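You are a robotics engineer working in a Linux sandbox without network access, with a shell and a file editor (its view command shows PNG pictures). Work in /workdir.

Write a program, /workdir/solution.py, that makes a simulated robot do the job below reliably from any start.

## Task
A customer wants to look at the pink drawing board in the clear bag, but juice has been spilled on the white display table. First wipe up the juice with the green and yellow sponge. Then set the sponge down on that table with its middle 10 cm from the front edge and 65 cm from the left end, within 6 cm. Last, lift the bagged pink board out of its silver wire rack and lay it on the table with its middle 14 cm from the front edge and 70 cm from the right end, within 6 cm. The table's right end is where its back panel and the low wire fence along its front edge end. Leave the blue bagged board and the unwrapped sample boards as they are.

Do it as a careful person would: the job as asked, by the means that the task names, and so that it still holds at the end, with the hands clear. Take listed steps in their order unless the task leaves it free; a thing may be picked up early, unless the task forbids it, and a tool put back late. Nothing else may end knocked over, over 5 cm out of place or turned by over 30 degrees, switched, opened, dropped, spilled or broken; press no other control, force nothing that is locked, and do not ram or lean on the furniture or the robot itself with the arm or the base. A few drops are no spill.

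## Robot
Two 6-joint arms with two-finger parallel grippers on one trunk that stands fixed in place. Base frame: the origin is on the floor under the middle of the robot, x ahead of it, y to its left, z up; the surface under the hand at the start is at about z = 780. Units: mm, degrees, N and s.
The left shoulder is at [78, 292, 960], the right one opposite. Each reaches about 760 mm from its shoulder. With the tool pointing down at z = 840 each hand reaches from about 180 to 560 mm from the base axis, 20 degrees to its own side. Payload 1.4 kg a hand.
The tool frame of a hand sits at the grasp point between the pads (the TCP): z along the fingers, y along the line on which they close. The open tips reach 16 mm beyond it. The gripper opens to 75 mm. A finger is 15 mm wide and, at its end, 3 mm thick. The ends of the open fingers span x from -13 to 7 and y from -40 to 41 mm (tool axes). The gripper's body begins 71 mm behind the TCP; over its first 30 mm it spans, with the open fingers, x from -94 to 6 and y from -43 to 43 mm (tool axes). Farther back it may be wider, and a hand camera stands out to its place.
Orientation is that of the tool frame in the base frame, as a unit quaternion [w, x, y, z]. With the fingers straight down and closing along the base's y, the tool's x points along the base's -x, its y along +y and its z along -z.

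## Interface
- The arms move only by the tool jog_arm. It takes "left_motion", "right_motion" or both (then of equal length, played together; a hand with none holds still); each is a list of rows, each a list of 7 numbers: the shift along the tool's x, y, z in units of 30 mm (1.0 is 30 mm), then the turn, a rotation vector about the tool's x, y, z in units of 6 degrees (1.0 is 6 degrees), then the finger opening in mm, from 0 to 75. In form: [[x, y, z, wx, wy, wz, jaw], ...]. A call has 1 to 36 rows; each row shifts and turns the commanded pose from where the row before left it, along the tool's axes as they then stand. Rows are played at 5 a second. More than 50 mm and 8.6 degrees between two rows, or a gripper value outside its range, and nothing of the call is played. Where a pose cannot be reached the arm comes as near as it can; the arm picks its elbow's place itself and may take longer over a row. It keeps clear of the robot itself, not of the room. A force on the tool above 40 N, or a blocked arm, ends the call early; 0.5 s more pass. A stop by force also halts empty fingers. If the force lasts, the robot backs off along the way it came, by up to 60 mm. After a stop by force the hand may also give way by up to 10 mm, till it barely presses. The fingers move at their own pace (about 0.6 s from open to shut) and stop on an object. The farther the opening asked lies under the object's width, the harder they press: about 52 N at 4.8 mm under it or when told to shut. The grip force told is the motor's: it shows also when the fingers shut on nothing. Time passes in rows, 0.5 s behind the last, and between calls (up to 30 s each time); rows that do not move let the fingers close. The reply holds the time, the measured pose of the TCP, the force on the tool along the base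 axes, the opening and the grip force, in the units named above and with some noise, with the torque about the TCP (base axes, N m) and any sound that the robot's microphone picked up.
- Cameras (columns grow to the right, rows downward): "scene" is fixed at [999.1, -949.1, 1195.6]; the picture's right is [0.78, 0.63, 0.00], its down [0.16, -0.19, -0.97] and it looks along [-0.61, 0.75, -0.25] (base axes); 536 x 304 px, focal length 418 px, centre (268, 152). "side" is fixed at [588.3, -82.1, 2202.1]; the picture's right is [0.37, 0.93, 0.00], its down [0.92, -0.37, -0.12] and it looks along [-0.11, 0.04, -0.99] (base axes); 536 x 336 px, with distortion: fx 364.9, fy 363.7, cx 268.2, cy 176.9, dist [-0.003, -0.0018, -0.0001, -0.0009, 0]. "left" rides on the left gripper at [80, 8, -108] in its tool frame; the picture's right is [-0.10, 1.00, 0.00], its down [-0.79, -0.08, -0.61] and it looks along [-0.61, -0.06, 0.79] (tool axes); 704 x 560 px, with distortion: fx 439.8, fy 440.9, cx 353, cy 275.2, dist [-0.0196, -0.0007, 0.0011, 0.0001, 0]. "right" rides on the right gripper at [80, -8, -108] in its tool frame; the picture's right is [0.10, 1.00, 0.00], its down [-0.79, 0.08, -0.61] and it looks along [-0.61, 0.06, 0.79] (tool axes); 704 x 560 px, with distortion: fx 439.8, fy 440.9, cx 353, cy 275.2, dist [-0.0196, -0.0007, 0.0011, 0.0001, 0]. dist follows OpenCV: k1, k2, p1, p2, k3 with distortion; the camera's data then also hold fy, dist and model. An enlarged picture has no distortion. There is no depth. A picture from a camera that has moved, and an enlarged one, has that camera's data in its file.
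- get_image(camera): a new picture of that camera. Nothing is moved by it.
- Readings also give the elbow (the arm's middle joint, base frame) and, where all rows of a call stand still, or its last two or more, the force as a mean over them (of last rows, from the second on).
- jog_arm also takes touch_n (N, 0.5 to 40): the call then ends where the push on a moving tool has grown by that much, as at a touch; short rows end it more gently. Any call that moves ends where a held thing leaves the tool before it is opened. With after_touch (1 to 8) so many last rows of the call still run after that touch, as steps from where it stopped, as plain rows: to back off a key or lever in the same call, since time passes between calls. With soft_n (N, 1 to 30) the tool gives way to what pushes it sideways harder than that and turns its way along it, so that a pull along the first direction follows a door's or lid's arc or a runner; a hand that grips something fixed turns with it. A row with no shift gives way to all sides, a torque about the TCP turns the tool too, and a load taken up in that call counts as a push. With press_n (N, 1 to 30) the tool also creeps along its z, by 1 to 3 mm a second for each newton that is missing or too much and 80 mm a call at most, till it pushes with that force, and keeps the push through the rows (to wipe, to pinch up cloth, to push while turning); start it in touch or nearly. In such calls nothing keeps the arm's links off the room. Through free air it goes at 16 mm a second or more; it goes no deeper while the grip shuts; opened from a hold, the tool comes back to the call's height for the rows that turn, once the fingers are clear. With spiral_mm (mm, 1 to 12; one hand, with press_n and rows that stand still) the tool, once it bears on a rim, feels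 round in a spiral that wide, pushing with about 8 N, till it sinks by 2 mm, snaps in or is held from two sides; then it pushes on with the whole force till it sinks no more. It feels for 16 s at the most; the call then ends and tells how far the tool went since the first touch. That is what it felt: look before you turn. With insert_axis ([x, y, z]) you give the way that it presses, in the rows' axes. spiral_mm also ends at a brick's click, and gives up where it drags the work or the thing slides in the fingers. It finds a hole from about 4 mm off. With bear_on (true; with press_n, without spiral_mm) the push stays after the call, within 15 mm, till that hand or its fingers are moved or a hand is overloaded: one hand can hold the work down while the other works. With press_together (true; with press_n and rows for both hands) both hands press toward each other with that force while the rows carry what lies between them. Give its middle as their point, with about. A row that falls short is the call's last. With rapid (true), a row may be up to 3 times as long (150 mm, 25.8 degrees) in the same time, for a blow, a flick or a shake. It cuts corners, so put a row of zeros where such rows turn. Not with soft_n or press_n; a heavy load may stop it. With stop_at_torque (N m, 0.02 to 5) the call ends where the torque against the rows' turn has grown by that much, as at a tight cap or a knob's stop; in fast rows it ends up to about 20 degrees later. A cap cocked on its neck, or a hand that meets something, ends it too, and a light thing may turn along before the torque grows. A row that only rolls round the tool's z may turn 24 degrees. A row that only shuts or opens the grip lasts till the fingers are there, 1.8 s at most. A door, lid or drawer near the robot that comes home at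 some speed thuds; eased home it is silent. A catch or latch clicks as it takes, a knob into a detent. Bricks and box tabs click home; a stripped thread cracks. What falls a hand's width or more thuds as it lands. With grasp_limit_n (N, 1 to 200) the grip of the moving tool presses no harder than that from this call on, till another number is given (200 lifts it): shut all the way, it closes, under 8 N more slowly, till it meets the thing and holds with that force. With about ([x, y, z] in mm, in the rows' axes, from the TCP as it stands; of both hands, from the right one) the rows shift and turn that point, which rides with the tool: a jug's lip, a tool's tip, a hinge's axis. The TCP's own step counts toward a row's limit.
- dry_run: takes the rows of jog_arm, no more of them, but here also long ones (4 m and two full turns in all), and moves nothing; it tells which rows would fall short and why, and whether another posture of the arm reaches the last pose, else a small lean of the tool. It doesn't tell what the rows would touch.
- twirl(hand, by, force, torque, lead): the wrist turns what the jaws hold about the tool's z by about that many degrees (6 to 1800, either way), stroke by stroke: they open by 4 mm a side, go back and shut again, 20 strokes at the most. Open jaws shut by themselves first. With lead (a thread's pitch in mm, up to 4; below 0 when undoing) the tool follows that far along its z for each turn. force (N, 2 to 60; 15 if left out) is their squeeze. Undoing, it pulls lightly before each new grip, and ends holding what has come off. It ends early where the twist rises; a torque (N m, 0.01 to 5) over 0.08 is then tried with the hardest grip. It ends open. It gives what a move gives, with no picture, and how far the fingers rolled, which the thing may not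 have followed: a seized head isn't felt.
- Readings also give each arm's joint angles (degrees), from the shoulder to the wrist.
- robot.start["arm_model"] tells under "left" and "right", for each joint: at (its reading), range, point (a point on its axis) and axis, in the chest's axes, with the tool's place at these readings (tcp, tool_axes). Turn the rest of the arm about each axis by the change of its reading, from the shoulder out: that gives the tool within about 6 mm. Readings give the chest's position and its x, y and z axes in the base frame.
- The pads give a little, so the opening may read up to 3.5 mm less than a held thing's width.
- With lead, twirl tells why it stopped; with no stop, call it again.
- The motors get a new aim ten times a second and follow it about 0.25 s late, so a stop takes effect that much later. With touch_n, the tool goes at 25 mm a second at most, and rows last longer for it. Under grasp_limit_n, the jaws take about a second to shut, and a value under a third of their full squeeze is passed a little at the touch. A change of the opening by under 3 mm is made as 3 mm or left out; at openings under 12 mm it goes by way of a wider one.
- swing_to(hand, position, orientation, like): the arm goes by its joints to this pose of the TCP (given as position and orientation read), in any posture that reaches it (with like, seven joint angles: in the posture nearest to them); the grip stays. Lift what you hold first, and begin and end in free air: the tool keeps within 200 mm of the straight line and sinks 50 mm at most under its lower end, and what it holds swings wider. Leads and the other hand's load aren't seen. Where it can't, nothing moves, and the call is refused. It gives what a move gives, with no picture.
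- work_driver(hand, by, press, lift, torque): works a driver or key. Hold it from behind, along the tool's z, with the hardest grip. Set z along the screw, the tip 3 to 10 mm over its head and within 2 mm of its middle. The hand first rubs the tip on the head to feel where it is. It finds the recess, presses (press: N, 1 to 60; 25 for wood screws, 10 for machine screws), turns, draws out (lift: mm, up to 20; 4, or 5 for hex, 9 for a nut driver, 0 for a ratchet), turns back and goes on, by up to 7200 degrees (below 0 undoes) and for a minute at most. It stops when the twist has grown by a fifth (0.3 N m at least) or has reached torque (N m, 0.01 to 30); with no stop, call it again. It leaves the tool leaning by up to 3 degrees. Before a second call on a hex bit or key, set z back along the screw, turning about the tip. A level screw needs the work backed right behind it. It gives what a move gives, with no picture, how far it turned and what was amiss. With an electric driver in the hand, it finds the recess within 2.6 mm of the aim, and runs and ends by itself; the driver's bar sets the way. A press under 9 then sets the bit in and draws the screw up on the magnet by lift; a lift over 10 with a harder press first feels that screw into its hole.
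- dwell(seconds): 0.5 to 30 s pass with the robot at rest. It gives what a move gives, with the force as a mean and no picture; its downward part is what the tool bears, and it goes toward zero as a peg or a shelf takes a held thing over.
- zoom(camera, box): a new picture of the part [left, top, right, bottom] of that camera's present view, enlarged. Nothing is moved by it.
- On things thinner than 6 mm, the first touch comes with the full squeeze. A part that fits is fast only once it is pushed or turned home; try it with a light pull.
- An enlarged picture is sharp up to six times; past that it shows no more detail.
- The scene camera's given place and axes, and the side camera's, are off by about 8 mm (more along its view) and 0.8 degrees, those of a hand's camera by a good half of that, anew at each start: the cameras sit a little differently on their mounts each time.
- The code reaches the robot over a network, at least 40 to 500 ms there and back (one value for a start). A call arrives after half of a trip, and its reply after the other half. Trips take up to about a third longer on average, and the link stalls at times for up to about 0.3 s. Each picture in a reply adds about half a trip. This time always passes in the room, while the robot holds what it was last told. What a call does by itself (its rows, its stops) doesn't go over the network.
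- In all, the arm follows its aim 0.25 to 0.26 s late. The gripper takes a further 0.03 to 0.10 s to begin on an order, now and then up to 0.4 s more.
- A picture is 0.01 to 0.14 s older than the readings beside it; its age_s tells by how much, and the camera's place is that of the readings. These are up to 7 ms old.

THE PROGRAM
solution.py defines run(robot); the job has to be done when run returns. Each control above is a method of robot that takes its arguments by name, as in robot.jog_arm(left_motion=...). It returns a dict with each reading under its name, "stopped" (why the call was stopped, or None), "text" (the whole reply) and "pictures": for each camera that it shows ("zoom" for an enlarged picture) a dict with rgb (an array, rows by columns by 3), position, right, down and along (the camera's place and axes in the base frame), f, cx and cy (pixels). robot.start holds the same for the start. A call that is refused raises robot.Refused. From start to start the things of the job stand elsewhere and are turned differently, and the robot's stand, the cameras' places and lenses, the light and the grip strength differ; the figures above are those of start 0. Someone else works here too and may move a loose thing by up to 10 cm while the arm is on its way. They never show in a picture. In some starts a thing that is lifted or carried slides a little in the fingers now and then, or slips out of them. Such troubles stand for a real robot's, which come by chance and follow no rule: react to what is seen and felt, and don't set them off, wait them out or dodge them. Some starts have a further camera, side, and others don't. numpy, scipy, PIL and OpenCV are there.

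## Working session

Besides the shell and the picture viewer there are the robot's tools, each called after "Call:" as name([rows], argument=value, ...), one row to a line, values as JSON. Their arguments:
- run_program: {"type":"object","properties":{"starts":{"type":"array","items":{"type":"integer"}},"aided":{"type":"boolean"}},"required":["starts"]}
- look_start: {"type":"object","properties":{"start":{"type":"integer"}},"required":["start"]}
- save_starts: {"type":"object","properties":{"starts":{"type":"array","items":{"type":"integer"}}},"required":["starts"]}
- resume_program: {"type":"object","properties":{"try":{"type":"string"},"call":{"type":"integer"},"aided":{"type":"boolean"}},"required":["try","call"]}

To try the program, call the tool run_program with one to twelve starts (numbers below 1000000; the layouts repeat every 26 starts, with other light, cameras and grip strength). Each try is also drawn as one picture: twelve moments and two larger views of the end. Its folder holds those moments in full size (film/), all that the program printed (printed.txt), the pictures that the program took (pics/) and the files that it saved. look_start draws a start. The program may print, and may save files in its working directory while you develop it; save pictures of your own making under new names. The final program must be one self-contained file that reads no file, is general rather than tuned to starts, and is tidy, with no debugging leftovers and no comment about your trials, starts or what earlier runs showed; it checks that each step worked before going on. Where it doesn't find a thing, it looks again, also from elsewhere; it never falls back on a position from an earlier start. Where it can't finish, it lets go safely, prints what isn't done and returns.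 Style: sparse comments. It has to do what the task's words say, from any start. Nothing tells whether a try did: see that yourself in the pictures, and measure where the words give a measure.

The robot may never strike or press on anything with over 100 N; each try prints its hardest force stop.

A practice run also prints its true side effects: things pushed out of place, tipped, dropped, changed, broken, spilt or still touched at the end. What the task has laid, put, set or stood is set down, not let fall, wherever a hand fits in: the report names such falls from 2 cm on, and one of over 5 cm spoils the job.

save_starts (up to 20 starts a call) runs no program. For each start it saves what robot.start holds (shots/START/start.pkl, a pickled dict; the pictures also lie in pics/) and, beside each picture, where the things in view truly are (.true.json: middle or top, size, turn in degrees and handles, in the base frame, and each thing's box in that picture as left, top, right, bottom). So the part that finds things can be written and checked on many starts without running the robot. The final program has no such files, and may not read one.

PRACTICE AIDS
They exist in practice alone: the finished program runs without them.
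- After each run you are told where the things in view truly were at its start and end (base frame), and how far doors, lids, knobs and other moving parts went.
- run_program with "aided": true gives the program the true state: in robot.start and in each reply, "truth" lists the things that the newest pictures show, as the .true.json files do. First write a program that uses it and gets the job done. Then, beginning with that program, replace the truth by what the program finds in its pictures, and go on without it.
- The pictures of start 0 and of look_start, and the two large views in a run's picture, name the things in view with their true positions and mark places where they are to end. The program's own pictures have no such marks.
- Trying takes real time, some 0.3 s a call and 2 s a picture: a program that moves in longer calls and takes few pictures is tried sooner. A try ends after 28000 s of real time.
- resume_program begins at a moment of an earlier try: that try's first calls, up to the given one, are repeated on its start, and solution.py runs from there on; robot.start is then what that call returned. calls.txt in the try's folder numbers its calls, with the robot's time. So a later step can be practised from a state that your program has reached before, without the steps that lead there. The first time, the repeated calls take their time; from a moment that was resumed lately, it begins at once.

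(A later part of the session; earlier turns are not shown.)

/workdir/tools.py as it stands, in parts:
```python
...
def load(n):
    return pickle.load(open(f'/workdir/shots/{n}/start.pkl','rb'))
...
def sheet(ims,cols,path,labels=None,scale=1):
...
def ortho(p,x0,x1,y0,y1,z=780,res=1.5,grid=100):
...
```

```bash
cd /workdir; mkdir -p exp; cat > lib0.py <<'E'
import numpy as np, pickle, time
from scipy.spatial.transform import Rotation as Rot
np.set_printoptions(precision=1,suppress=True,linewidth=200)
def quat(q): return Rot.from_quat([q[1],q[2],q[3],q[0]]).as_matrix()
def frame(z,y):
    z=np.array(z,float); z/=np.linalg.norm(z); y=np.array(y,float); y-=z*(y@z); y/=np.linalg.norm(y)
    return np.c_[np.cross(y,z),y,z]
def rz(a): return Rot.from_euler('z',a,degrees=True).as_matrix()
def ry(a): return Rot.from_euler('y',a,degrees=True).as_matrix()
def rx(a): return Rot.from_euler('x',a,degrees=True).as_matrix()
DOWN=frame([0,0,-1],[0,1,0])
LOG=[]
class Arm:
    def __init__(s,robot,side):
        s.r=robot; s.side=side; s.read(robot.start); s.cp=s.p.copy(); s.cR=s.R.copy(); s.jaw=s.w
    def read(s,r):
        s.last=r; s.p=np.array(r[s.side+'_position']); s.R=quat(r[s.side+'_orientation']); s.w=r[s.side+'_width']; s.F=np.array(r[s.side+'_ft_force']); s.M=np.array(r[s.side+'_moment']); s.q=np.array(r[s.side+'_joint angles'])
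    def rows(s,p,R,step=30,turn=6,jaw=None):
        p=np.array(p,float); w=Rot.from_matrix(s.cR.T@R).as_rotvec(degrees=True)
        n=max(1,int(np.ceil(max(np.linalg.norm(p-s.cp)/step,np.linalg.norm(w)/turn))))
        d=(p-s.cp)/n; out=[]
        if jaw is not None: s.jaw=jaw
        for k in range(n):
            out.append([*(s.cR.T@d/30),*(w/n/6),s.jaw]); s.cR=s.cR@Rot.from_rotvec(w/n,degrees=True).as_matrix()
        s.cp=p; return [[float(v) for v in r] for r in out]
    def play(s,rows,tag='',**k):
        for i in range(0,len(rows),36):
            r=s.r.jog_arm(**{s.side+'_motion':rows[i:i+36]},**k); s.read(r)
            if r['stopped']: break
        print(tag,s.side,'t',r['clock'],'cmd',s.cp,'err',s.p-s.cp,'rot',Rot.from_matrix(s.R@s.cR.T).as_rotvec(degrees=True),'F',s.F,'M',s.M*10,'w',s.w,r[s.side+'_gripper_force'],'q',s.q,r['stopped'],list(r.get('pictures',{})))
        extra=[l for l in r['text'].split('\n') if not l.startswith(('left_','right_','clock','chest'))]
        if extra: print('   ',extra)
        return r
    def go(s,p,R=None,step=30,turn=6,jaw=None,tag='',**k):
        return s.play(s.rows(p,s.cR if R is None else R,step,turn,jaw),tag,**k)
    def hold(s,n=2,jaw=None,tag='',**k):
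        if jaw is not None: s.jaw=jaw
        return s.play([[0,0,0,0,0,0,s.jaw]]*n,tag,**k)
    def sync(s): s.cp=s.p.copy(); s.cR=s.R.copy()
def snap(robot,cam,tag=''):
    r=robot.get_image(camera=cam); LOG.append((tag,cam,r)); return r
def save(): pickle.dump(LOG,open('log.pkl','wb'))
def things(r): 
    t=r['truth']
    if isinstance(t,dict): t=t.get('things',t)
    return {x['name']:x for x in t}
E
cat > exp/e1.py <<'E'
def run(robot):
    print(robot.start.keys(), str(robot.start.get('truth'))[:600])
    L=Arm(robot,'left'); R=Arm(robot,'right')
    R.hold(tag='hold')
    R.go(R.cp+[20,0,60],tag='up')
    R.go([480,-250,1040],ry(-15)@DOWN,tag='up2')
    for k in range(3): R.hold()
    snap(robot,'right','r1')
    L.go([400,300,1000],DOWN)
    for k in range(3): L.hold()
    r=snap(robot,'left','l1'); print(r['text'], r.keys())
    for k in range(4): L.go(L.cp+[0,3,0])
    for k in range(4): L.go(L.cp+[0,0,-3])
    for k in range(4): L.go(L.cp+[0,0,3])
    L.go([300,300,1120],ry(-20)@DOWN); snap(robot,'left','l2')
    L.go([300,600,1120],rz(45)@ry(-20)@DOWN); snap(robot,'left','l3')
    L.go([400,750,1050],rz(45)@ry(-20)@DOWN); snap(robot,'left','l4')
    L.go([300,100,1120],rz(-60)@ry(-30)@DOWN); snap(robot,'left','l5')
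    L.go([300,300,1120],ry(-20)@DOWN)
    R.go([400,-400,1200],ry(-35)@DOWN); snap(robot,'right','r2')
    R.go([400,-550,1200],rz(-30)@ry(-35)@DOWN); snap(robot,'right','r3')
    R.go([300,-100,1120],ry(-20)@DOWN); snap(robot,'right','r4')
    R.go([300,-100,1120],rz(-60)@ry(-20)@DOWN); snap(robot,'right','r5')
    snap(robot,'scene'); snap(robot,'side')
    save()
E
cat lib0.py exp/e1.py > solution.py
```

```text
(no output)
```

Call:
run_program(starts=[0], aided=true)

```text
start 0: the program ran to its end; ended at 45 s after 43 calls; force stops 0; side effects: sponge was laid on the spill, not wiped over it; picture: runs/004_start0/film.png
truly, at the start (base frame, mm): sponge middle [493.0, 415.0, 796.0]; display table front top [535.0, 400.0, 780.0], turned -90.0 degrees; bagged drawing board middle [418.0, -422.0, 908.0], turned -90.0 degrees; three-hoop board rack middle [583.0, -466.0, 864.0], turned -90.0 degrees; header card middle [421.0, -674.0, 922.0], turned to 14.2 degrees (shut 0.0, open 90.0); small gift box lid middle [770.0, -25.0, 848.0], turned -86.0 degrees; small gift box middle [770.0, -25.0, 819.0], turned -86.0 degrees; carded letter set middle [406.0, -108.0, 524.0], turned -90.0 degrees; carded letter set middle [393.0, -104.0, 524.0], turned -90.0 degrees; carded letter set middle [381.0, -100.0, 524.0], turned -90.0 degrees; carded letter set middle [368.0, -108.0, 524.0], turned -90.0 degrees; carded blue doodle pad middle [480.0, -528.0, 527.0], turned -126.0 degrees; carded letter set middle [356.0, -104.0, 524.0], turned -90.0 degrees; carded blue doodle pad middle [411.0, -514.0, 527.0], turned -126.0 degrees; carded letter set middle [343.0, -100.0, 524.0], turned -90.0 degrees
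truly, at the end (base frame, mm): sponge middle [493.0, 415.0, 796.0]; display table front top [535.0, 400.0, 780.0], turned -90.0 degrees; bagged drawing board middle [418.0, -422.0, 908.0], turned -90.0 degrees
truly, parts that move: header card turns from 0 (shut) to 90 (open) degrees: 14.2 at the start, 14.2 to 14.2 on the way, 14.2 at the end; eraser slider slides from 0 (shut) to 250 (open) mm: 0 at the start, 0 to 0 on the way, 0 at the end; doodle pad slider slides from 0 (shut) to 126 (open) mm: 0 at the start, 0 to 0 on the way, 0 at the end
] rot [  0.4   1.8 -12.1] F [-5.3 -6.1 -5.8] M [0.5 0.1 0.5] w 75.0 0.1 q [-41.6  35.6   0.   37.1  88.4  88.5  -8.7] None []
    ['left hand out of reach, approached as far as the arm can: row 4 (row 4: joint 4 at its end (1 is at the shoulder); short by 9.0 mm and 0.0 degrees)', "left joints allow a turn about the tool's z of: [110.0, -130.0]"]
 left t 32.2 cmd [ 300.  100. 1120.] err [-152.4 -127.4   12.2] rot [ -0.1   1.3 -11.3] F [-0.4  5.4 -6.2] M [-1.2 -0.2  0.6] w 75.0 0.1 q [74.9  6.4  0.  63.4 80.7 90.7  3.7] None []
    ["left joints allow a turn about the tool's z of: [120.0, -120.0]"]
 left t 33.9 cmd [ 300.  300. 1120.] err [-135.3 -249.6   12.6] rot [ -4.1  -3.5 -47.5] F [ 0.2 -3.5  5.7] M [ 0.   0.3 -0.7] w 75.0 0.0 q [68.2 -3.2  0.  71.6 87.7 96.6 19.8] None []
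    ['left hand out of reach, approached as far as the arm can: row 5 (row 5: joint 4 at its end (1 is at the shoulder); short by 7.0 mm and 2.0 degrees)', "left joints allow a turn about the tool's z of: [150.0, -100.0]"]
 right t 36.1 cmd [ 400. -400. 1200.] err [ -8.9  -0.8 -27.3] rot [-0.3 -0.  -0.3] F [-2.2  1.6 -4.3] M [-0.7 -0.3 -0.7] w 75.0 0.1 q [-20.2  10.5   0.   48.9  87.1  79.  -16.5] None []
    ["right joints allow a turn about the tool's z of: [140.0, -100.0]"]
 right t 37.6 cmd [ 400. -550. 1200.] err [-10.4  64.8 -27.8] rot [-0.2 -0.6 13.2] F [-3.2  2.6 -5.8] M [-0.3 -0.8  0.6] w 75.0 0.0 q [-31.8  18.3   0.   38.9  88.   81.3 -12.2] None []
    ['right hand out of reach, approached as far as the arm can: row 4 (row 4: joint 4 at its end (1 is at the shoulder); short by 13.0 mm and 2.0 degrees)', "right joints allow a turn about the tool's z of: [130.0, -110.0]"]
 right t 41.3 cmd [ 300. -100. 1120.] err [-81.2 -22.  -21.3] rot [ 0.3 -2.3  9.1] F [ 0.3 -2.2 -1.1] M [0.5 0.7 0.8] w 75.0 0.1 q [ 51.9  -9.3   0.   84.7  87.6 104.8  40.5] None []
    ['right hand out of reach, approached as far as the arm can: row 15 (row 15: joint 4 at its end (1 is at the shoulder); short by 29.0 mm and 2.0 degrees)', "right joints allow a turn about the tool's z of: [80.0, -60.0]"]
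 right t 44.3 cmd [ 300. -100. 1120.] err [-72.8 -21.3 -42.2] rot [ 1.5 -5.  40.5] F [-0.1  1.7  1.9] M [0.1 0.3 0.4] w 75.0 0.0 q [ 51.2  -9.3   0.   89.7  87.7 110.1  69.4] None []
    ['right hand out of reach, approached as far as the arm can: row 11 (row 11: joint 4 at its end (1 is at the shoulder); short by 3.0 mm and 3.0 degrees)', "right joints allow a turn about the tool's z of: [40.0, -60.0]"]
```

```bash
cd /workdir; ls runs/004_start0 runs/004_start0/pics runs/004_start0/film; cat runs/004_start0/printed.txt | cut -c1-330
```

```text
runs/004_start0:
calls.txt
film
film.png
log.pkl
pics
printed.txt
solution.py

runs/004_start0/film:
00_0s.png
01_5s.png
02_11s.png
03_11s.png
04_17s.png
05_23s.png
06_32s.png
07_38s.png
08_44s.png
09_44s.png
10_45s.png
11_45s.png

runs/004_start0/pics:
000_left.json
000_left.png
000_right.json
000_right.png
000_scene.json
000_scene.png
000_side.json
000_side.png
008_right.json
008_right.png
014_left.json
014_left.png
030_left.json
030_left.png
032_left.json
032_left.png
034_left.json
034_left.png
037_left.json
037_left.png
040_right.json
040_right.png
043_right.json
043_right.png
045_right.json
045_right.png
048_right.json
048_right.png
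049_scene.json
049_scene.png
050_side.json
050_side.png
dict_keys(['stopped', 'text', 'clock', 'left_position', 'left_orientation', 'left_ft_force', 'left_moment', 'left_width', 'left_gripper_force', 'left_joint angles', 'left_elbow', 'right_position', 'right_orientation', 'right_ft_force', 'right_moment', 'right_width', 'right_gripper_force', 'right_joint angles', 'right_elbow', 'ch
hold right t 1.0 cmd [ 497.9 -299.4  878. ] err [ 0.  -0.1  0. ] rot [0. 0. 0.] F [-0.2 -0.1  0. ] M [0.  0.1 0.1] w 75.0 0.1 q [-0.1 51.8  0.  53.1 74.6 89.8  0.4] None []
    ["right joints allow a turn about the tool's z of: [120.0, -120.0]"]
up right t 2.0 cmd [ 517.9 -299.4  938. ] err [ -8.4  -0.9 -21.6] rot [-0.  -0.5 -0. ] F [ 2.2 -0.2  1.1] M [0.1 0.1 0. ] w 75.0 0.1 q [-0.1 58.   0.  32.7 88.4 89.8  0.3] None []
    ['right hand out of reach, approached as far as the arm can: row 2 (row 2: joint 4 at its end (1 is at the shoulder); short by 6.0 mm and 0.0 degrees)', "right joints allow a turn about the tool's z of: [120.0, -120.0]"]
up2 right t 3.4 cmd [ 480. -250. 1040.] err [ -6.6  -1.6 -29.6] rot [0.3 0.4 0.4] F [ 4.1 -0.5 -0.5] M [0.6 0.2 0.8] w 75.0 0.1 q [ 6.6 30.7  0.  57.6 77.1 91.3  6.1] None []
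    ["right joints allow a turn about the tool's z of: [110.0, -130.0]"]
 right t 4.4 cmd [ 480. -250. 1040.] err [ -6.6  -1.5 -29.6] rot [0.3 0.4 0.4] F [ 4.5 -0.6  1.4] M [0.6 0.4 0.3] w 75.0 0.1 q [ 6.6 30.7  0.  57.6 77.1 91.2  6. ] None []
    ["right joints allow a turn about the tool's z of: [110.0, -130.0]"]
 right t 5.4 cmd [ 480. -250. 1040.] err [ -6.6  -1.5 -29.6] rot [0.3 0.4 0.4] F [4.5 0.  1.7] M [0.6 0.3 0.7] w 75.0 0.0 q [ 6.6 30.7  0.  57.6 77.1 91.3  6. ] None []
    ["right joints allow a turn about the tool's z of: [110.0, -130.0]"]
 right t 6.4 cmd [ 480. -250. 1040.] err [ -6.6  -1.4 -29.6] rot [0.3 0.4 0.4] F [ 4.2 -0.7  1.7] M [0.7 0.1 0.5] w 75.0 0.2 q [ 6.6 30.7  0.  57.6 77.1 91.3  6. ] None []
    ["right joints allow a turn about the tool's z of: [110.0, -130.0]"]
 left t 8.4 cmd [ 400.  300. 1000.] err [-1.3 -0.3  2.3] rot [ 0.5 -0.5  0.3] F [-7.6 -0.5 -4.6] M [ 0.4 -0.7  0.7] w 75.0 0.1 q [ 0.3 25.1  0.  68.6 85.8 90.5  0.5] None []
    ["left joints allow a turn about the tool's z of: [120.0, -120.0]"]
 left t 9.3 cmd [ 400.  300. 1000.] err [-0.8 -0.3  2.3] rot [ 0.2 -0.2 -0.2] F [-1.3 -1.2  0.1] M [ 0.  -0.2  0.1] w 75.0 0.2 q [ 0.2 25.6  0.  68.  86.3 90.2  0. ] None []
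    ["left joints allow a turn about the tool's z of: [120.0, -120.0]"]
 left t 10.3 cmd [ 400.  300. 1000.] err [-0.8 -0.2  2.3] rot [ 0.2 -0.2 -0.2] F [-0.5 -0.4 -0.5] M [0.2 0.1 0.1] w 75.0 0.1 q [ 0.2 25.6  0.  68.  86.3 90.2  0. ] None []
    ["left joints allow a turn about the tool's z of: [120.0, -120.0]"]
 left t 11.3 cmd [ 400.  300. 1000.] err [-0.8 -0.2  2.3] rot [ 0.2 -0.2 -0.2] F [-0.7 -0.7  0. ] M [ 0.5  0.3 -0.1] w 75.0 0.0 q [ 0.2 25.6  0.  68.  86.3 90.2  0. ] None []
    ["left joints allow a turn about the tool's z of: [120.0, -120.0]"]
taken dict_keys(['stopped', 'text', 'taken', 'truth', 'pictures'])
 left t 12.3 cmd [ 400.  303. 1000.] err [-1.  -1.7  2.3] rot [ 0.2 -0.2  0. ] F [-0.4 -0.5  1.1] M [ 0.2 -0.2  0.2] w 75.0 0.1 q [-0.1 25.6  0.  68.  86.3 90.2 -0.1] None []
    ["left joints allow a turn about the tool's z of: [120.0, -120.0]"]
 left t 13.1 cmd [ 400.  306. 1000.] err [-0.9 -1.   2.3] rot [ 0.2 -0.2  0.1] F [-0.7 -0.2 -0.5] M [0.2 0.5 0.6] w 75.0 0.0 q [-0.6 25.6  0.  67.9 86.3 90.2 -0.5] None []
    ["left joints allow a turn about the tool's z of: [120.0, -120.0]"]
 left t 13.9 cmd [ 400.  309. 1000.] err [-1.  -0.8  2.1] rot [ 0.2 -0.2  0.1] F [-1.4 -1.6 -0.7] M [0.1 0.  0.3] w 75.0 0.1 q [-1.1 25.6  0.  67.9 86.3 90.2 -1. ] None []
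    ["left joints allow a turn about the tool's z of: [120.0, -120.0]"]
 left t 14.7 cmd [ 400.  312. 1000.] err [-1.2 -1.2  2.2] rot [ 0.3 -0.1  0.1] F [-4.  -0.6 -1.4] M [-0.2  0.   0.2] w 75.0 0.0 q [-1.5 25.7  0.  67.9 86.3 90.2 -1.4] None []
    ["left joints allow a turn about the tool's z of: [120.0, -120.0]"]
 left t 15.5 cmd [400. 312. 997.] err [ 0.  -1.2  2.7] rot [ 0.3 -0.3  0.1] F [ 3.9 -1.4  3. ] M [0.2 0.5 0.5] w 75.0 0.0 q [-1.5 25.6  0.  68.5 85.6 90.3 -1.4] None []
    ["left joints allow a turn about the tool's z of: [120.0, -120.0]"]
 left t 16.2 cmd [400. 312. 994.] err [ 0.  -0.9  2.5] rot [ 0.3 -0.2  0.1] F [ 1.  -0.7  2.2] M [0.  0.2 0.3] w 75.0 0.0 q [-1.6 25.6  0.  69.2 85.  90.3 -1.5] None []
    ["left joints allow a turn about the tool's z of: [120.0, -120.0]"]
 left t 17.0 cmd [400. 312. 991.] err [-0.6 -0.9  0.6] rot [0.3 0.1 0.1] F [-4.9 -1.4 -1. ] M [-0.1  0.2  1. ] w 75.0 0.0 q [-1.6 25.6  0.  70.5 84.  90.3 -1.5] None []
    ["left joints allow a turn about the tool's z of: [120.0, -120.0]"]
 left t 17.8 cmd [400. 312. 988.] err [ 0.6 -0.9  1.7] rot [ 0.3 -0.1  0.1] F [ 1.7 -0.5  1.8] M [0.1 0.1 0.1] w 75.0 0.1 q [-1.6 25.6  0.  70.9 83.4 90.2 -1.5] None []
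    ["left joints allow a turn about the tool's z of: [120.0, -120.0]"]
 left t 18.6 cmd [400. 312. 991.] err [-0.5 -0.8 -0.8] rot [0.2 0.2 0.1] F [-0.3 -0.5 -0.9] M [ 0.1 -0.3  0.5] w 75.0 0.0 q [-1.6 25.6  0.  70.8 83.7 90.2 -1.5] None []
    ["left joints allow a turn about the tool's z of: [120.0, -120.0]"]
 left t 19.4 cmd [400. 312. 994.] err [-1.3 -0.7 -2. ] rot [0.2 0.3 0.1] F [-4.3 -0.9 -3.7] M [ 0.3 -0.2  0.5] w 75.0 0.1 q [-1.6 25.6  0.  70.4 84.3 90.2 -1.5] None []
    ["left joints allow a turn about the tool's z of: [120.0, -120.0]"]
 left t 20.2 cmd [400. 312. 997.] err [-1.3 -0.5 -1.4] rot [0.2 0.2 0.1] F [-3.1 -1.2 -2.4] M [ 0.7 -0.6  0.1] w 75.0 0.1 q [-1.6 25.6  0.  69.5 85.1 90.2 -1.5] None []
    ["left joints allow a turn about the tool's z of: [120.0, -120.0]"]
 left t 21.0 cmd [ 400.  312. 1000.] err [-0.7 -0.3  0.6] rot [ 0.3 -0.1  0.1] F [-4.5 -1.6 -3.2] M [ 0.3 -0.6  0.6] w 75.0 0.1 q [-1.6 25.7  0.  68.2 86.  90.2 -1.6] None []
    ["left joints allow a turn about the tool's z of: [120.0, -120.0]"]
 left t 22.9 cmd [ 300.  300. 1120.] err [ 13.    1.8 -14.8] rot [-0.2  1.8 -0.3] F [5.  0.  5.3] M [0.  0.2 0.2] w 75.0 0.1 q [-0.5 -4.3  0.  78.7 87.5 89.6 -0.7] None []
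    ['left hand out of reach, approached as far as the arm can: row 6 (row 6: joint 4 at its end (1 is at the shoulder); short by 20.0 mm and 2.0 degrees)', "left joints allow a turn about the tool's z of: [120.0, -120.0]"]
 left t 25.2 cmd [ 300.  600. 1120.] err [ 10.5 -82.1 -18.4] rot [  0.    1.9 -12.3] F [-4.9 -5.4 -7.3] M [-0.1  0.   0.2] w 75.0 0.0 q [-40.7  12.8   0.   60.9  87.8  88.6  -7.9] None []
    ['left hand out of reach, approached as far as the arm can: row 8 (row 8: joint 4 at its end (1 is at the shoulder); short by 21.0 mm and 3.0 degrees)', "left joints allow a turn about the tool's z of: [110.0, -130.0]"]
 left t 26.8 cmd [ 400.  750. 1050.] err [ -22.6 -165.3   13.6] rot [  0.4   1.8 -12.1] F [-5.3 -6.1 -5.8] M [0.5 0.1 0.5] w 75.0 0.1 q [-41.6  35.6   0.   37.1  88.4  88.5  -8.7] None []
    ['left hand out of reach, approached as far as the arm can: row 4 (row 4: joint 4 at its end (1 is at the shoulder); short by 9.0 mm and 0.0 degrees)', "left joints allow a turn about the tool's z of: [110.0, -130.0]"]
 left t 32.2 cmd [ 300.  100. 1120.] err [-152.4 -127.4   12.2] rot [ -0.1   1.3 -11.3] F [-0.4  5.4 -6.2] M [-1.2 -0.2  0.6] w 75.0 0.1 q [74.9  6.4  0.  63.4 80.7 90.7  3.7] None []
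    ["left joints allow a turn about the tool's z of: [120.0, -120.0]"]
 left t 33.9 cmd [ 300.  300. 1120.] err [-135.3 -249.6   12.6] rot [ -4.1  -3.5 -47.5] F [ 0.2 -3.5  5.7] M [ 0.   0.3 -0.7] w 75.0 0.0 q [68.2 -3.2  0.  71.6 87.7 96.6 19.8] None []
    ['left hand out of reach, approached as far as the arm can: row 5 (row 5: joint 4 at its end (1 is at the shoulder); short by 7.0 mm and 2.0 degrees)', "left joints allow a turn about the tool's z of: [150.0, -100.0]"]
 right t 36.1 cmd [ 400. -400. 1200.] err [ -8.9  -0.8 -27.3] rot [-0.3 -0.  -0.3] F [-2.2  1.6 -4.3] M [-0.7 -0.3 -0.7] w 75.0 0.1 q [-20.2  10.5   0.   48.9  87.1  79.  -16.5] None []
    ["right joints allow a turn about the tool's z of: [140.0, -100.0]"]
 right t 37.6 cmd [ 400. -550. 1200.] err [-10.4  64.8 -27.8] rot [-0.2 -0.6 13.2] F [-3.2  2.6 -5.8] M [-0.3 -0.8  0.6] w 75.0 0.0 q [-31.8  18.3   0.   38.9  88.   81.3 -12.2] None []
    ['right hand out of reach, approached as far as the arm can: row 4 (row 4: joint 4 at its end (1 is at the shoulder); short by 13.0 mm and 2.0 degrees)', "right joints allow a turn about the tool's z of: [130.0, -110.0]"]
 right t 41.3 cmd [ 300. -100. 1120.] err [-81.2 -22.  -21.3] rot [ 0.3 -2.3  9.1] F [ 0.3 -2.2 -1.1] M [0.5 0.7 0.8] w 75.0 0.1 q [ 51.9  -9.3   0.   84.7  87.6 104.8  40.5] None []
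    ['right hand out of reach, approached as far as the arm can: row 15 (row 15: joint 4 at its end (1 is at the shoulder); short by 29.0 mm and 2.0 degrees)', "right joints allow a turn about the tool's z of: [80.0, -60.0]"]
 right t 44.3 cmd [ 300. -100. 1120.] err [-72.8 -21.3 -42.2] rot [ 1.5 -5.  40.5] F [-0.1  1.7  1.9] M [0.1 0.3 0.4] w 75.0 0.0 q [ 51.2  -9.3   0.   89.7  87.7 110.1  69.4] None []
    ['right hand out of reach, approached as far as the arm can: row 11 (row 11: joint 4 at its end (1 is at the shoulder); short by 3.0 mm and 3.0 degrees)', "right joints allow a turn about the tool's z of: [40.0, -60.0]"]
```

View /workdir/runs/004_start0/film.png

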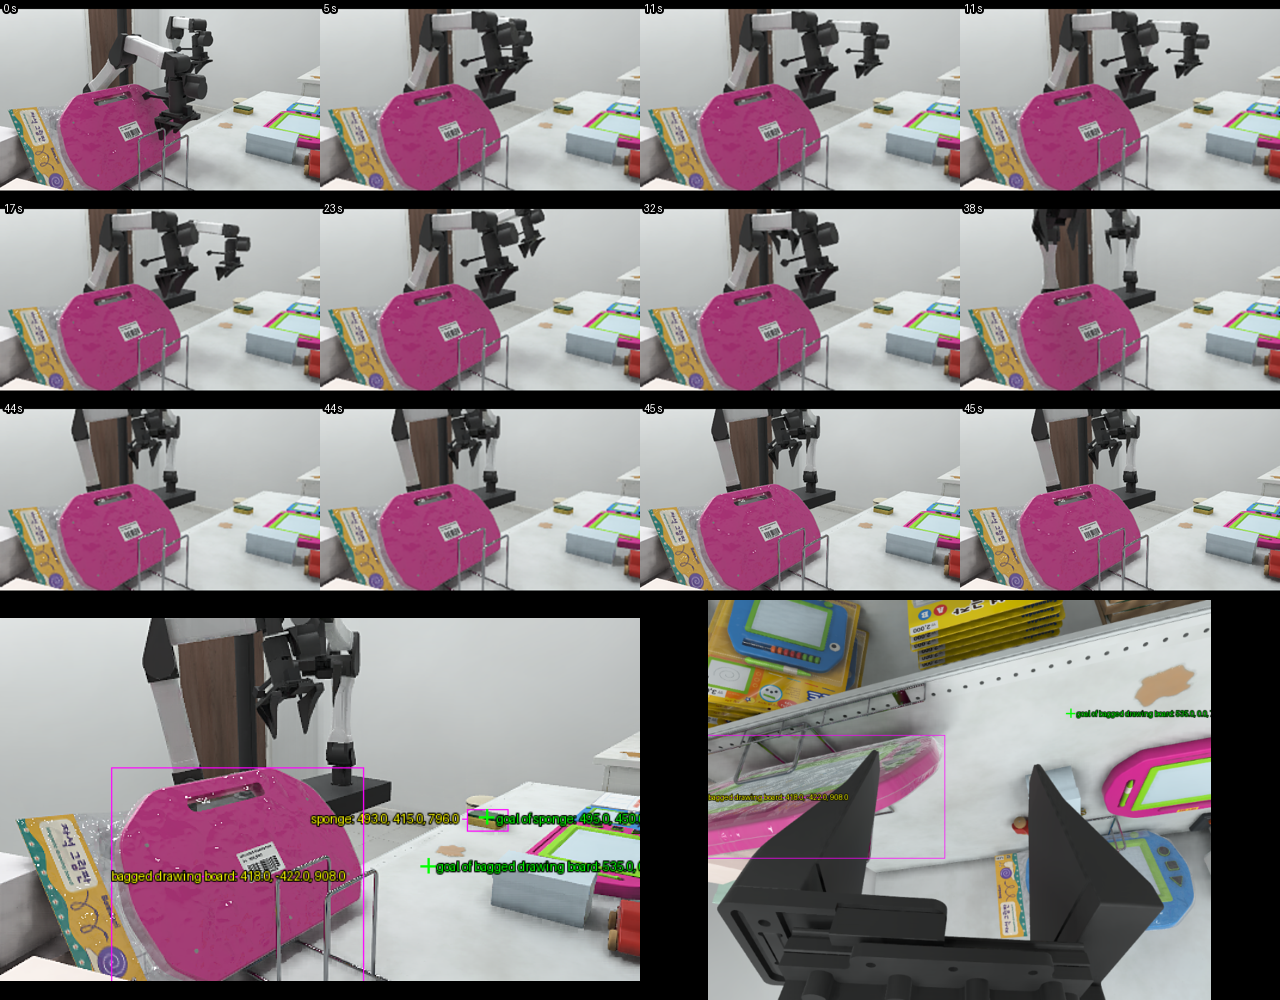

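```bash
cd /workdir; python3 -c "
from tools import *
L=pickle.load(open('runs/004_start0/log.pkl','rb'))
ims=[];lab=[]
for tag,cam,r in L:
    if cam in('left','right'): ims.append(r['pictures'][cam]['rgb']); lab.append(tag)
print(L[0][2]['text'], L[0][2]['taken'], L[0][2]['truth'].__class__)
sheet(ims,3,'view/a.png',lab,scale=0.75)
"
```

```text
taken  <class 'list'>
```

View /workdir/view/a.png

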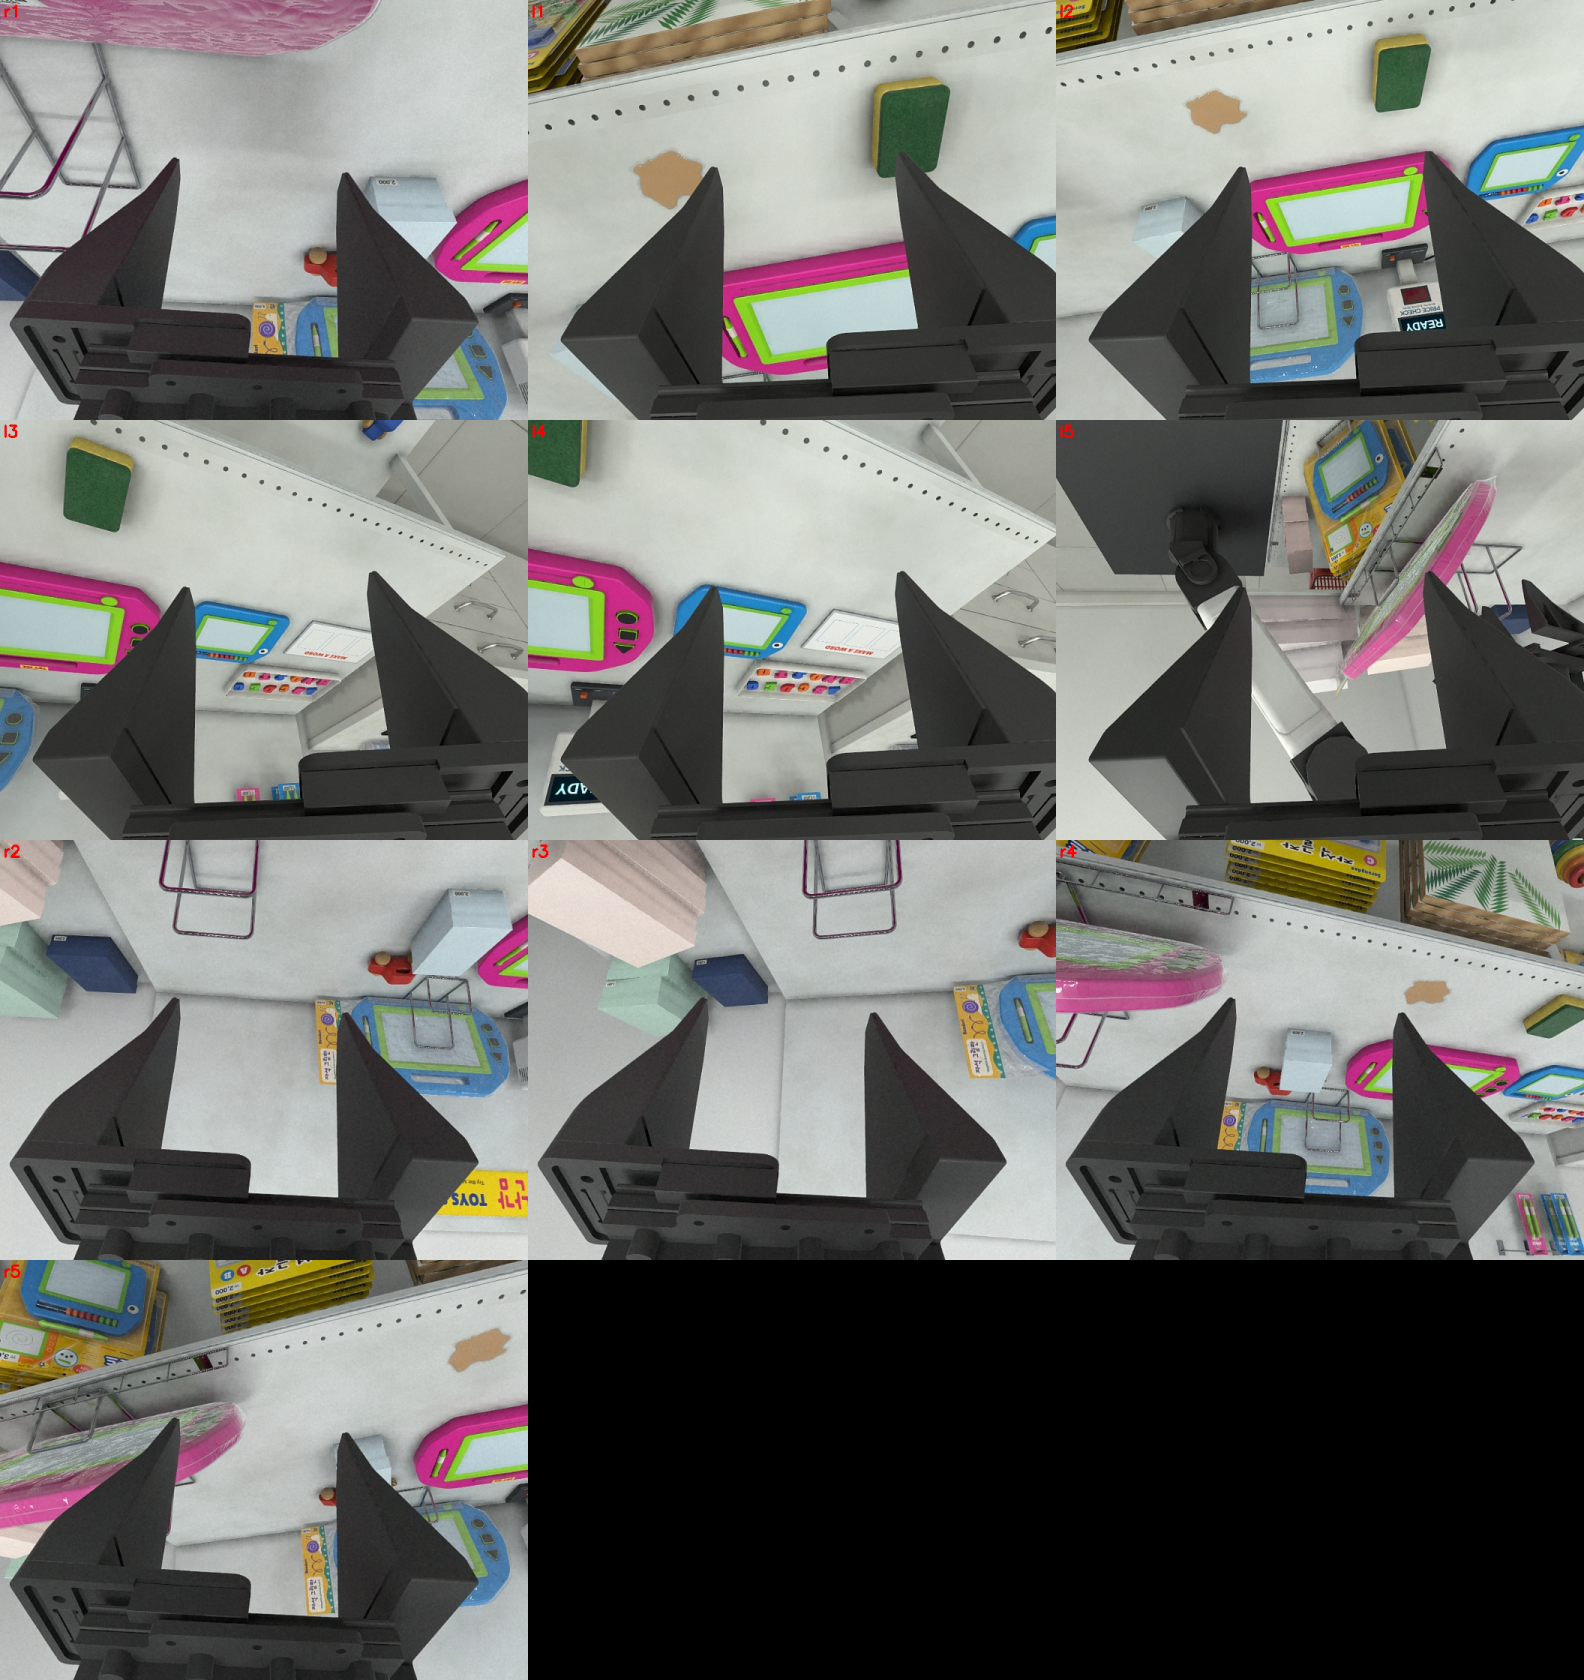

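```bash
cd /workdir; python3 -c "
from tools import *
L=pickle.load(open('runs/004_start0/log.pkl','rb'))
ims=[];lab=[]
for tag,cam,r in L:
    if tag in('l1','l2','l3','l4'): ims.append(ortho(r['pictures'][cam],330,730,0,1200)); lab.append(tag)
    if tag in('r1','r2','r3','r4','r5','l5'): ims.append(ortho(r['pictures'][cam],330,730,-800,400)); lab.append(tag)
sheet(ims,2,'view/a.png',lab)
"
```

```text
(no output)
```

View /workdir/view/a.png

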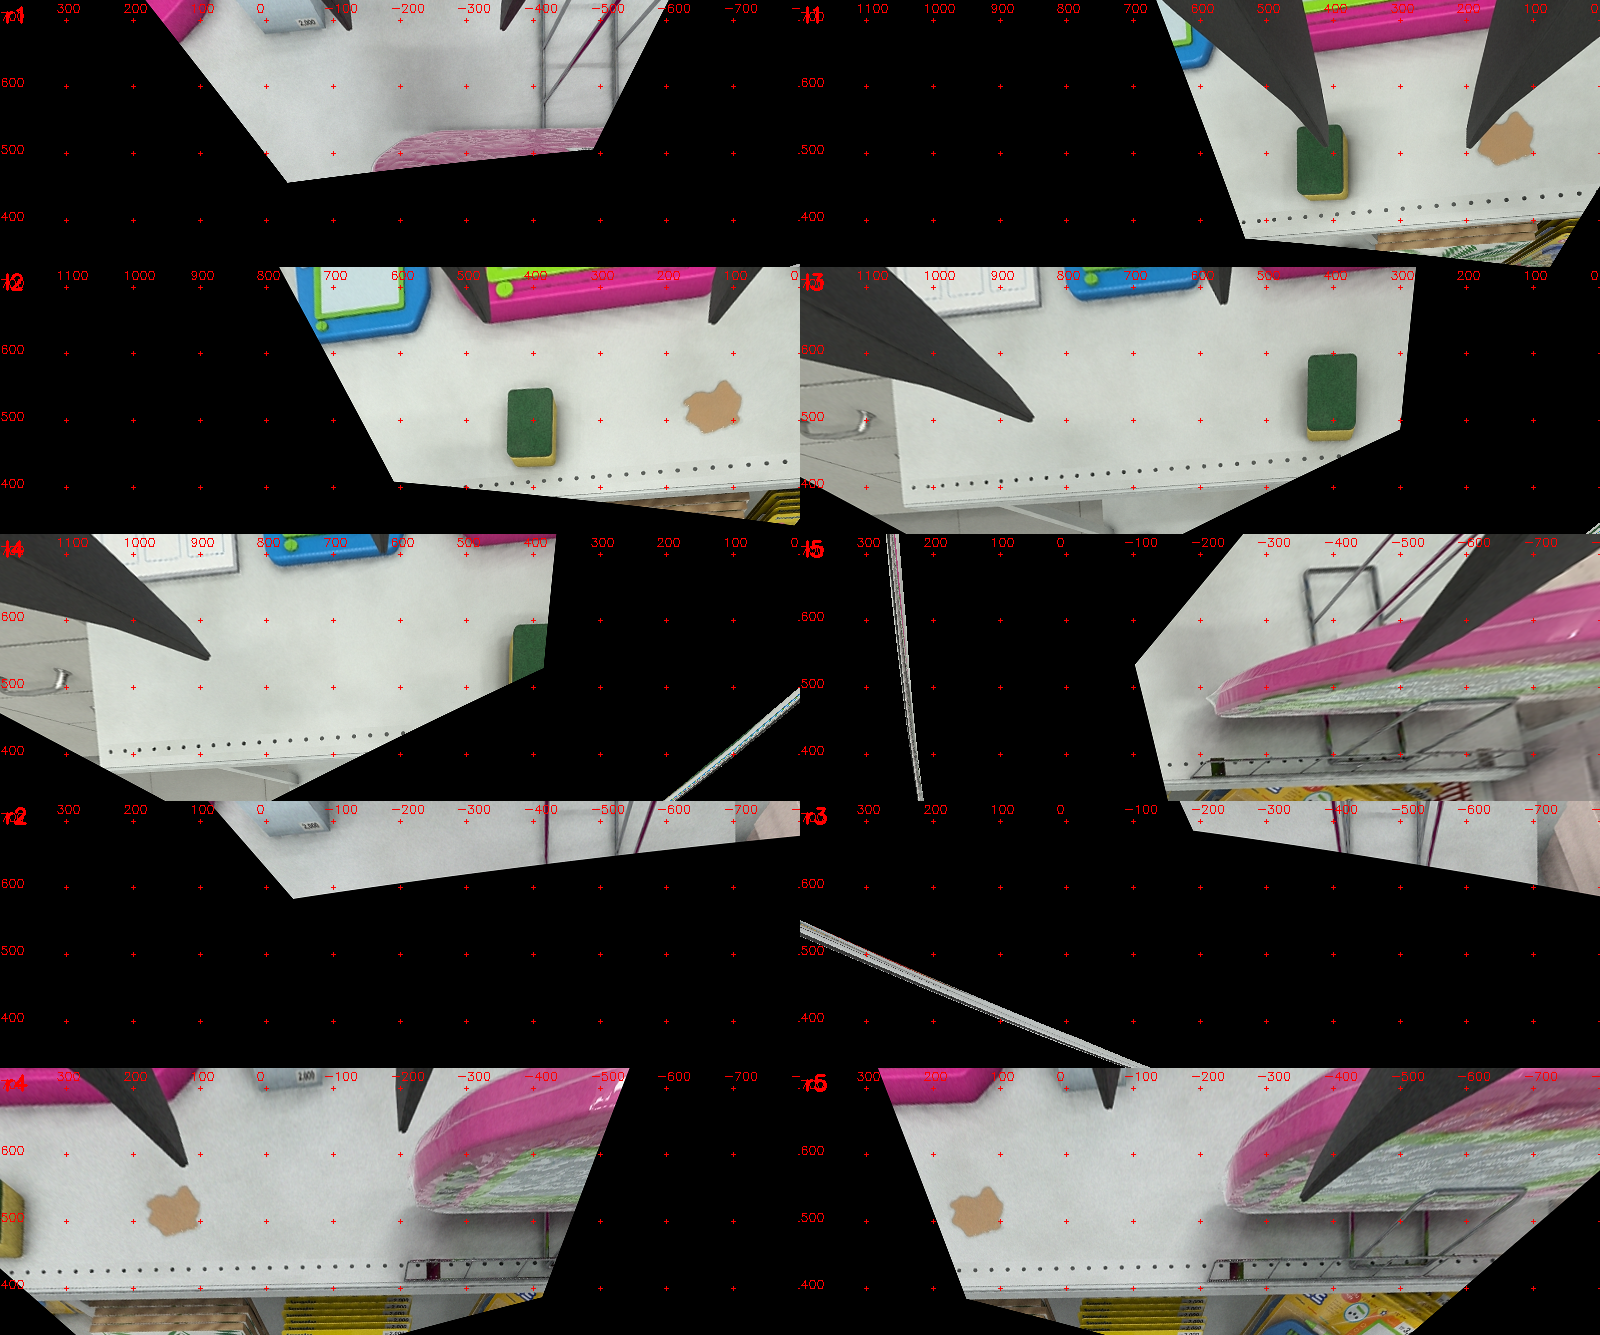

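```bash
cd /workdir; cat > lib0.py <<'E'
import numpy as np, pickle, time
from scipy.spatial.transform import Rotation as Rot
np.set_printoptions(precision=1,suppress=True,linewidth=200)
def quat(q): return Rot.from_quat([q[1],q[2],q[3],q[0]]).as_matrix()
def frame(z,y):
    z=np.array(z,float); z/=np.linalg.norm(z); y=np.array(y,float); y-=z*(y@z); y/=np.linalg.norm(y)
    return np.c_[np.cross(y,z),y,z]
def rz(a): return Rot.from_euler('z',a,degrees=True).as_matrix()
def ry(a): return Rot.from_euler('y',a,degrees=True).as_matrix()
def rx(a): return Rot.from_euler('x',a,degrees=True).as_matrix()
def expm(w):
    a=np.linalg.norm(w)
    if a<1e-12: return np.eye(3)
    x,y,z=w/a; K=np.array([[0,-z,y],[z,0,-x],[-y,x,0]])
    return np.eye(3)+np.sin(a)*K+(1-np.cos(a))*K@K
def logm(R): return Rot.from_matrix(R).as_rotvec()
DOWN=frame([0,0,-1],[0,1,0])
LOG=[]
IDX=[0,1,3,4,5,6]
class Kin:
    def __init__(s,start,side):
        m=start['arm_model'][side]; c=np.array(start['chest position'])
        s.at=np.array(m['at'])[IDX]; s.rng=np.array(m['range'])[IDX]
        s.pt=np.array(m['point'])[IDX]+c; s.ax=np.array(m['axis'])[IDX]
        s.ax/=np.linalg.norm(s.ax,axis=1)[:,None]
        s.tcp=np.array(m['tcp'])+c; s.R0=Rot.from_matrix(np.array(m['tool_axes']).T).as_matrix()
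    def fk(s,q,full=False):
        R=np.eye(3); t=np.zeros(3); P=[]; A=[]
        for a,p,d in zip(s.ax,s.pt,np.radians(np.array(q)-s.at)):
            P.append(R@p+t); A.append(R@a)
            r=expm(a*d); t=R@(p-r@p)+t; R=R@r
        if full: return R@s.tcp+t,R@s.R0,np.array(P),np.array(A)
        return R@s.tcp+t,R@s.R0
    def ik(s,p,R,q):
        q=np.array(q,float)
        for k in range(60):
            a,b,P,A=s.fk(q,True)
            e=np.r_[p-a,300*logm(R@b.T)]
            if np.linalg.norm(e)<0.05: break
            J=np.r_[np.cross(A,a-P).T,300*A.T]
            d=np.degrees(np.linalg.solve(J.T@J+25*np.eye(6),J.T@e))
            q+=d*min(1,15/max(np.abs(d).max(),1e-9))
        margin=min((q-s.rng[:,0]).min(),(s.rng[:,1]-q).min())
        return q,(margin if np.linalg.norm(e)<1 else -99)
class Arm(Kin):
    def __init__(s,robot,side):
        Kin.__init__(s,robot.start,side)
        s.r=robot; s.side=side; s.read(robot.start); s.jaw=s.w
    def read(s,r):
        s.last=r; s.p=np.array(r[s.side+'_position']); s.R=quat(r[s.side+'_orientation']); s.w=r[s.side+'_width']; s.F=np.array(r[s.side+'_ft_force']); s.M=np.array(r[s.side+'_moment']); s.q=np.array(r[s.side+'_joint angles'])[IDX]
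    def rows(s,poses,step=30,turn=6):
        cp,cR=s.p,s.R; out=[]; q=s.q; worst=99
        for p,R in poses:
            p=np.array(p,float); w=np.degrees(logm(cR.T@R))
            n=max(1,int(np.ceil(max(np.linalg.norm(p-cp)/step,np.linalg.norm(w)/turn))))
            d=(p-cp)/n
            for k in range(n):
                out.append([*(cR.T@d/30),*(w/n/6),s.jaw]); cR=cR@expm(np.radians(w/n)); cp=cp+d
                q,m=s.ik(cp,cR,q); worst=min(worst,m)
        if worst<1: print('   !! margin',worst,q)
        s.cp,s.cR=cp,cR
        return [[float(v) for v in r] for r in out]
    def play(s,rows,tag='',**k):
        for i in range(0,len(rows),36):
            r=s.r.jog_arm(**{s.side+'_motion':rows[i:i+36]},**k); s.read(r)
            if r['stopped']: break
        print(tag,s.side[0],'t',r['clock'],'p',s.p,'err',s.p-s.cp,'rot',np.degrees(logm(s.R@s.cR.T)),'F',s.F,'M',s.M*10,'w',s.w,r[s.side+'_gripper_force'],'q',s.q.round(),r['stopped'] or '')
        extra=[l for l in r['text'].split('\n') if not l.startswith(('left_','right_','clock','chest')) and 'joints allow' not in l]
        if extra: print('   ',extra)
        return r
    def path(s,poses,step=30,turn=6,jaw=None,tag='',**k):
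        if jaw is not None: s.jaw=jaw
        return s.play(s.rows(poses,step,turn),tag,**k)
    def go(s,p,R=None,**k):
        return s.path([(p,s.R if R is None else R)],**k)
    def goq(s,q,**k):
        n=int(np.abs(q-s.q).max()/4)+1
        return s.path([s.fk(s.q+(q-s.q)*(i+1)/n) for i in range(n)],step=45,turn=8,**k)
    def goj(s,p,R,seed=None,**k):
        q,m=s.ik(np.array(p,float),R,s.q if seed is None else seed)
        if m<0: print('  !! unreachable',p,q,m); return
        return s.goq(q,**k)
    def hold(s,n=2,jaw=None,tag='',**k):
        if jaw is not None: s.jaw=jaw
        s.cp,s.cR=s.p,s.R
        return s.play([[0,0,0,0,0,0,s.jaw]]*n,tag,**k)
def snap(robot,cam,tag='',arm=None):
    r=robot.get_image(camera=cam); LOG.append((tag,cam,r,arm.last if arm else None))
    if 'truth' in r:
        for t in r['truth']:
            if t['name'] in SHOW: print('      truth',tag,{k:v for k,v in t.items() if k in('name','centre','yaw','tilt','foot_top_z','now')})
    return r
SHOW=['bagged drawing board','header card']
def save(): pickle.dump(LOG,open('log.pkl','wb'))
def things(r): return {x['name']:x for x in r['truth']}
def lean(a,sg=1):
    a=np.radians(a); return frame([np.sin(a),0,-np.cos(a)],sg*np.array([np.cos(a),0,np.sin(a)]))
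E
cat > exp/e2.py <<'E'
def run(robot):
    L=Arm(robot,'left'); R=Arm(robot,'right')
    T=things(robot.start); c=np.array(T['bagged drawing board']['centre']); tab=np.array(T['display table front']['top'])
    if R.p[2]<950:
        R.go(R.p+[40,0,60],ry(-15)@DOWN); R.go(R.p+[-20,0,180],ry(-35)@DOWN)
    G=lean(38); z=G[:,2]; g=c-z*(145-25)
    R.goj(g-z*130+[0,0,20],G); snap(robot,'right','far',R)
    R.go(g-z*70,G); snap(robot,'right','pre',R)
    R.go(g,G,step=12); snap(robot,'right','in',R)
    R.hold(4,jaw=0,tag='shut'); R.hold(3); snap(robot,'right','shut',R); snap(robot,'scene','shut',R)
    for k in range(4):
        R.go(R.p+[3,0,12],step=6,tag='lift'); R.hold(3); snap(robot,'scene','lift',R)
    snap(robot,'right','lifted',R)
    for k in range(4):
        R.go(R.p+[0,105,0],step=15,tag='side'); snap(robot,'scene','side',R)
    snap(robot,'right','side',R)
    for a in (50,60,70,78):
        H=lean(a); far=np.array([min(tab[0]+115,tab[0]+(a-38)*6),tab[1]-400,830]); 
        R.go(far-H[:,2]*266,H,step=10,turn=2,tag='tilt'); R.hold(3); snap(robot,'scene','tilt%d'%a,R)
    snap(robot,'right','tilt',R)
    save()
E
cat lib0.py exp/e2.py > solution.py
```

```text
(no output)
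```

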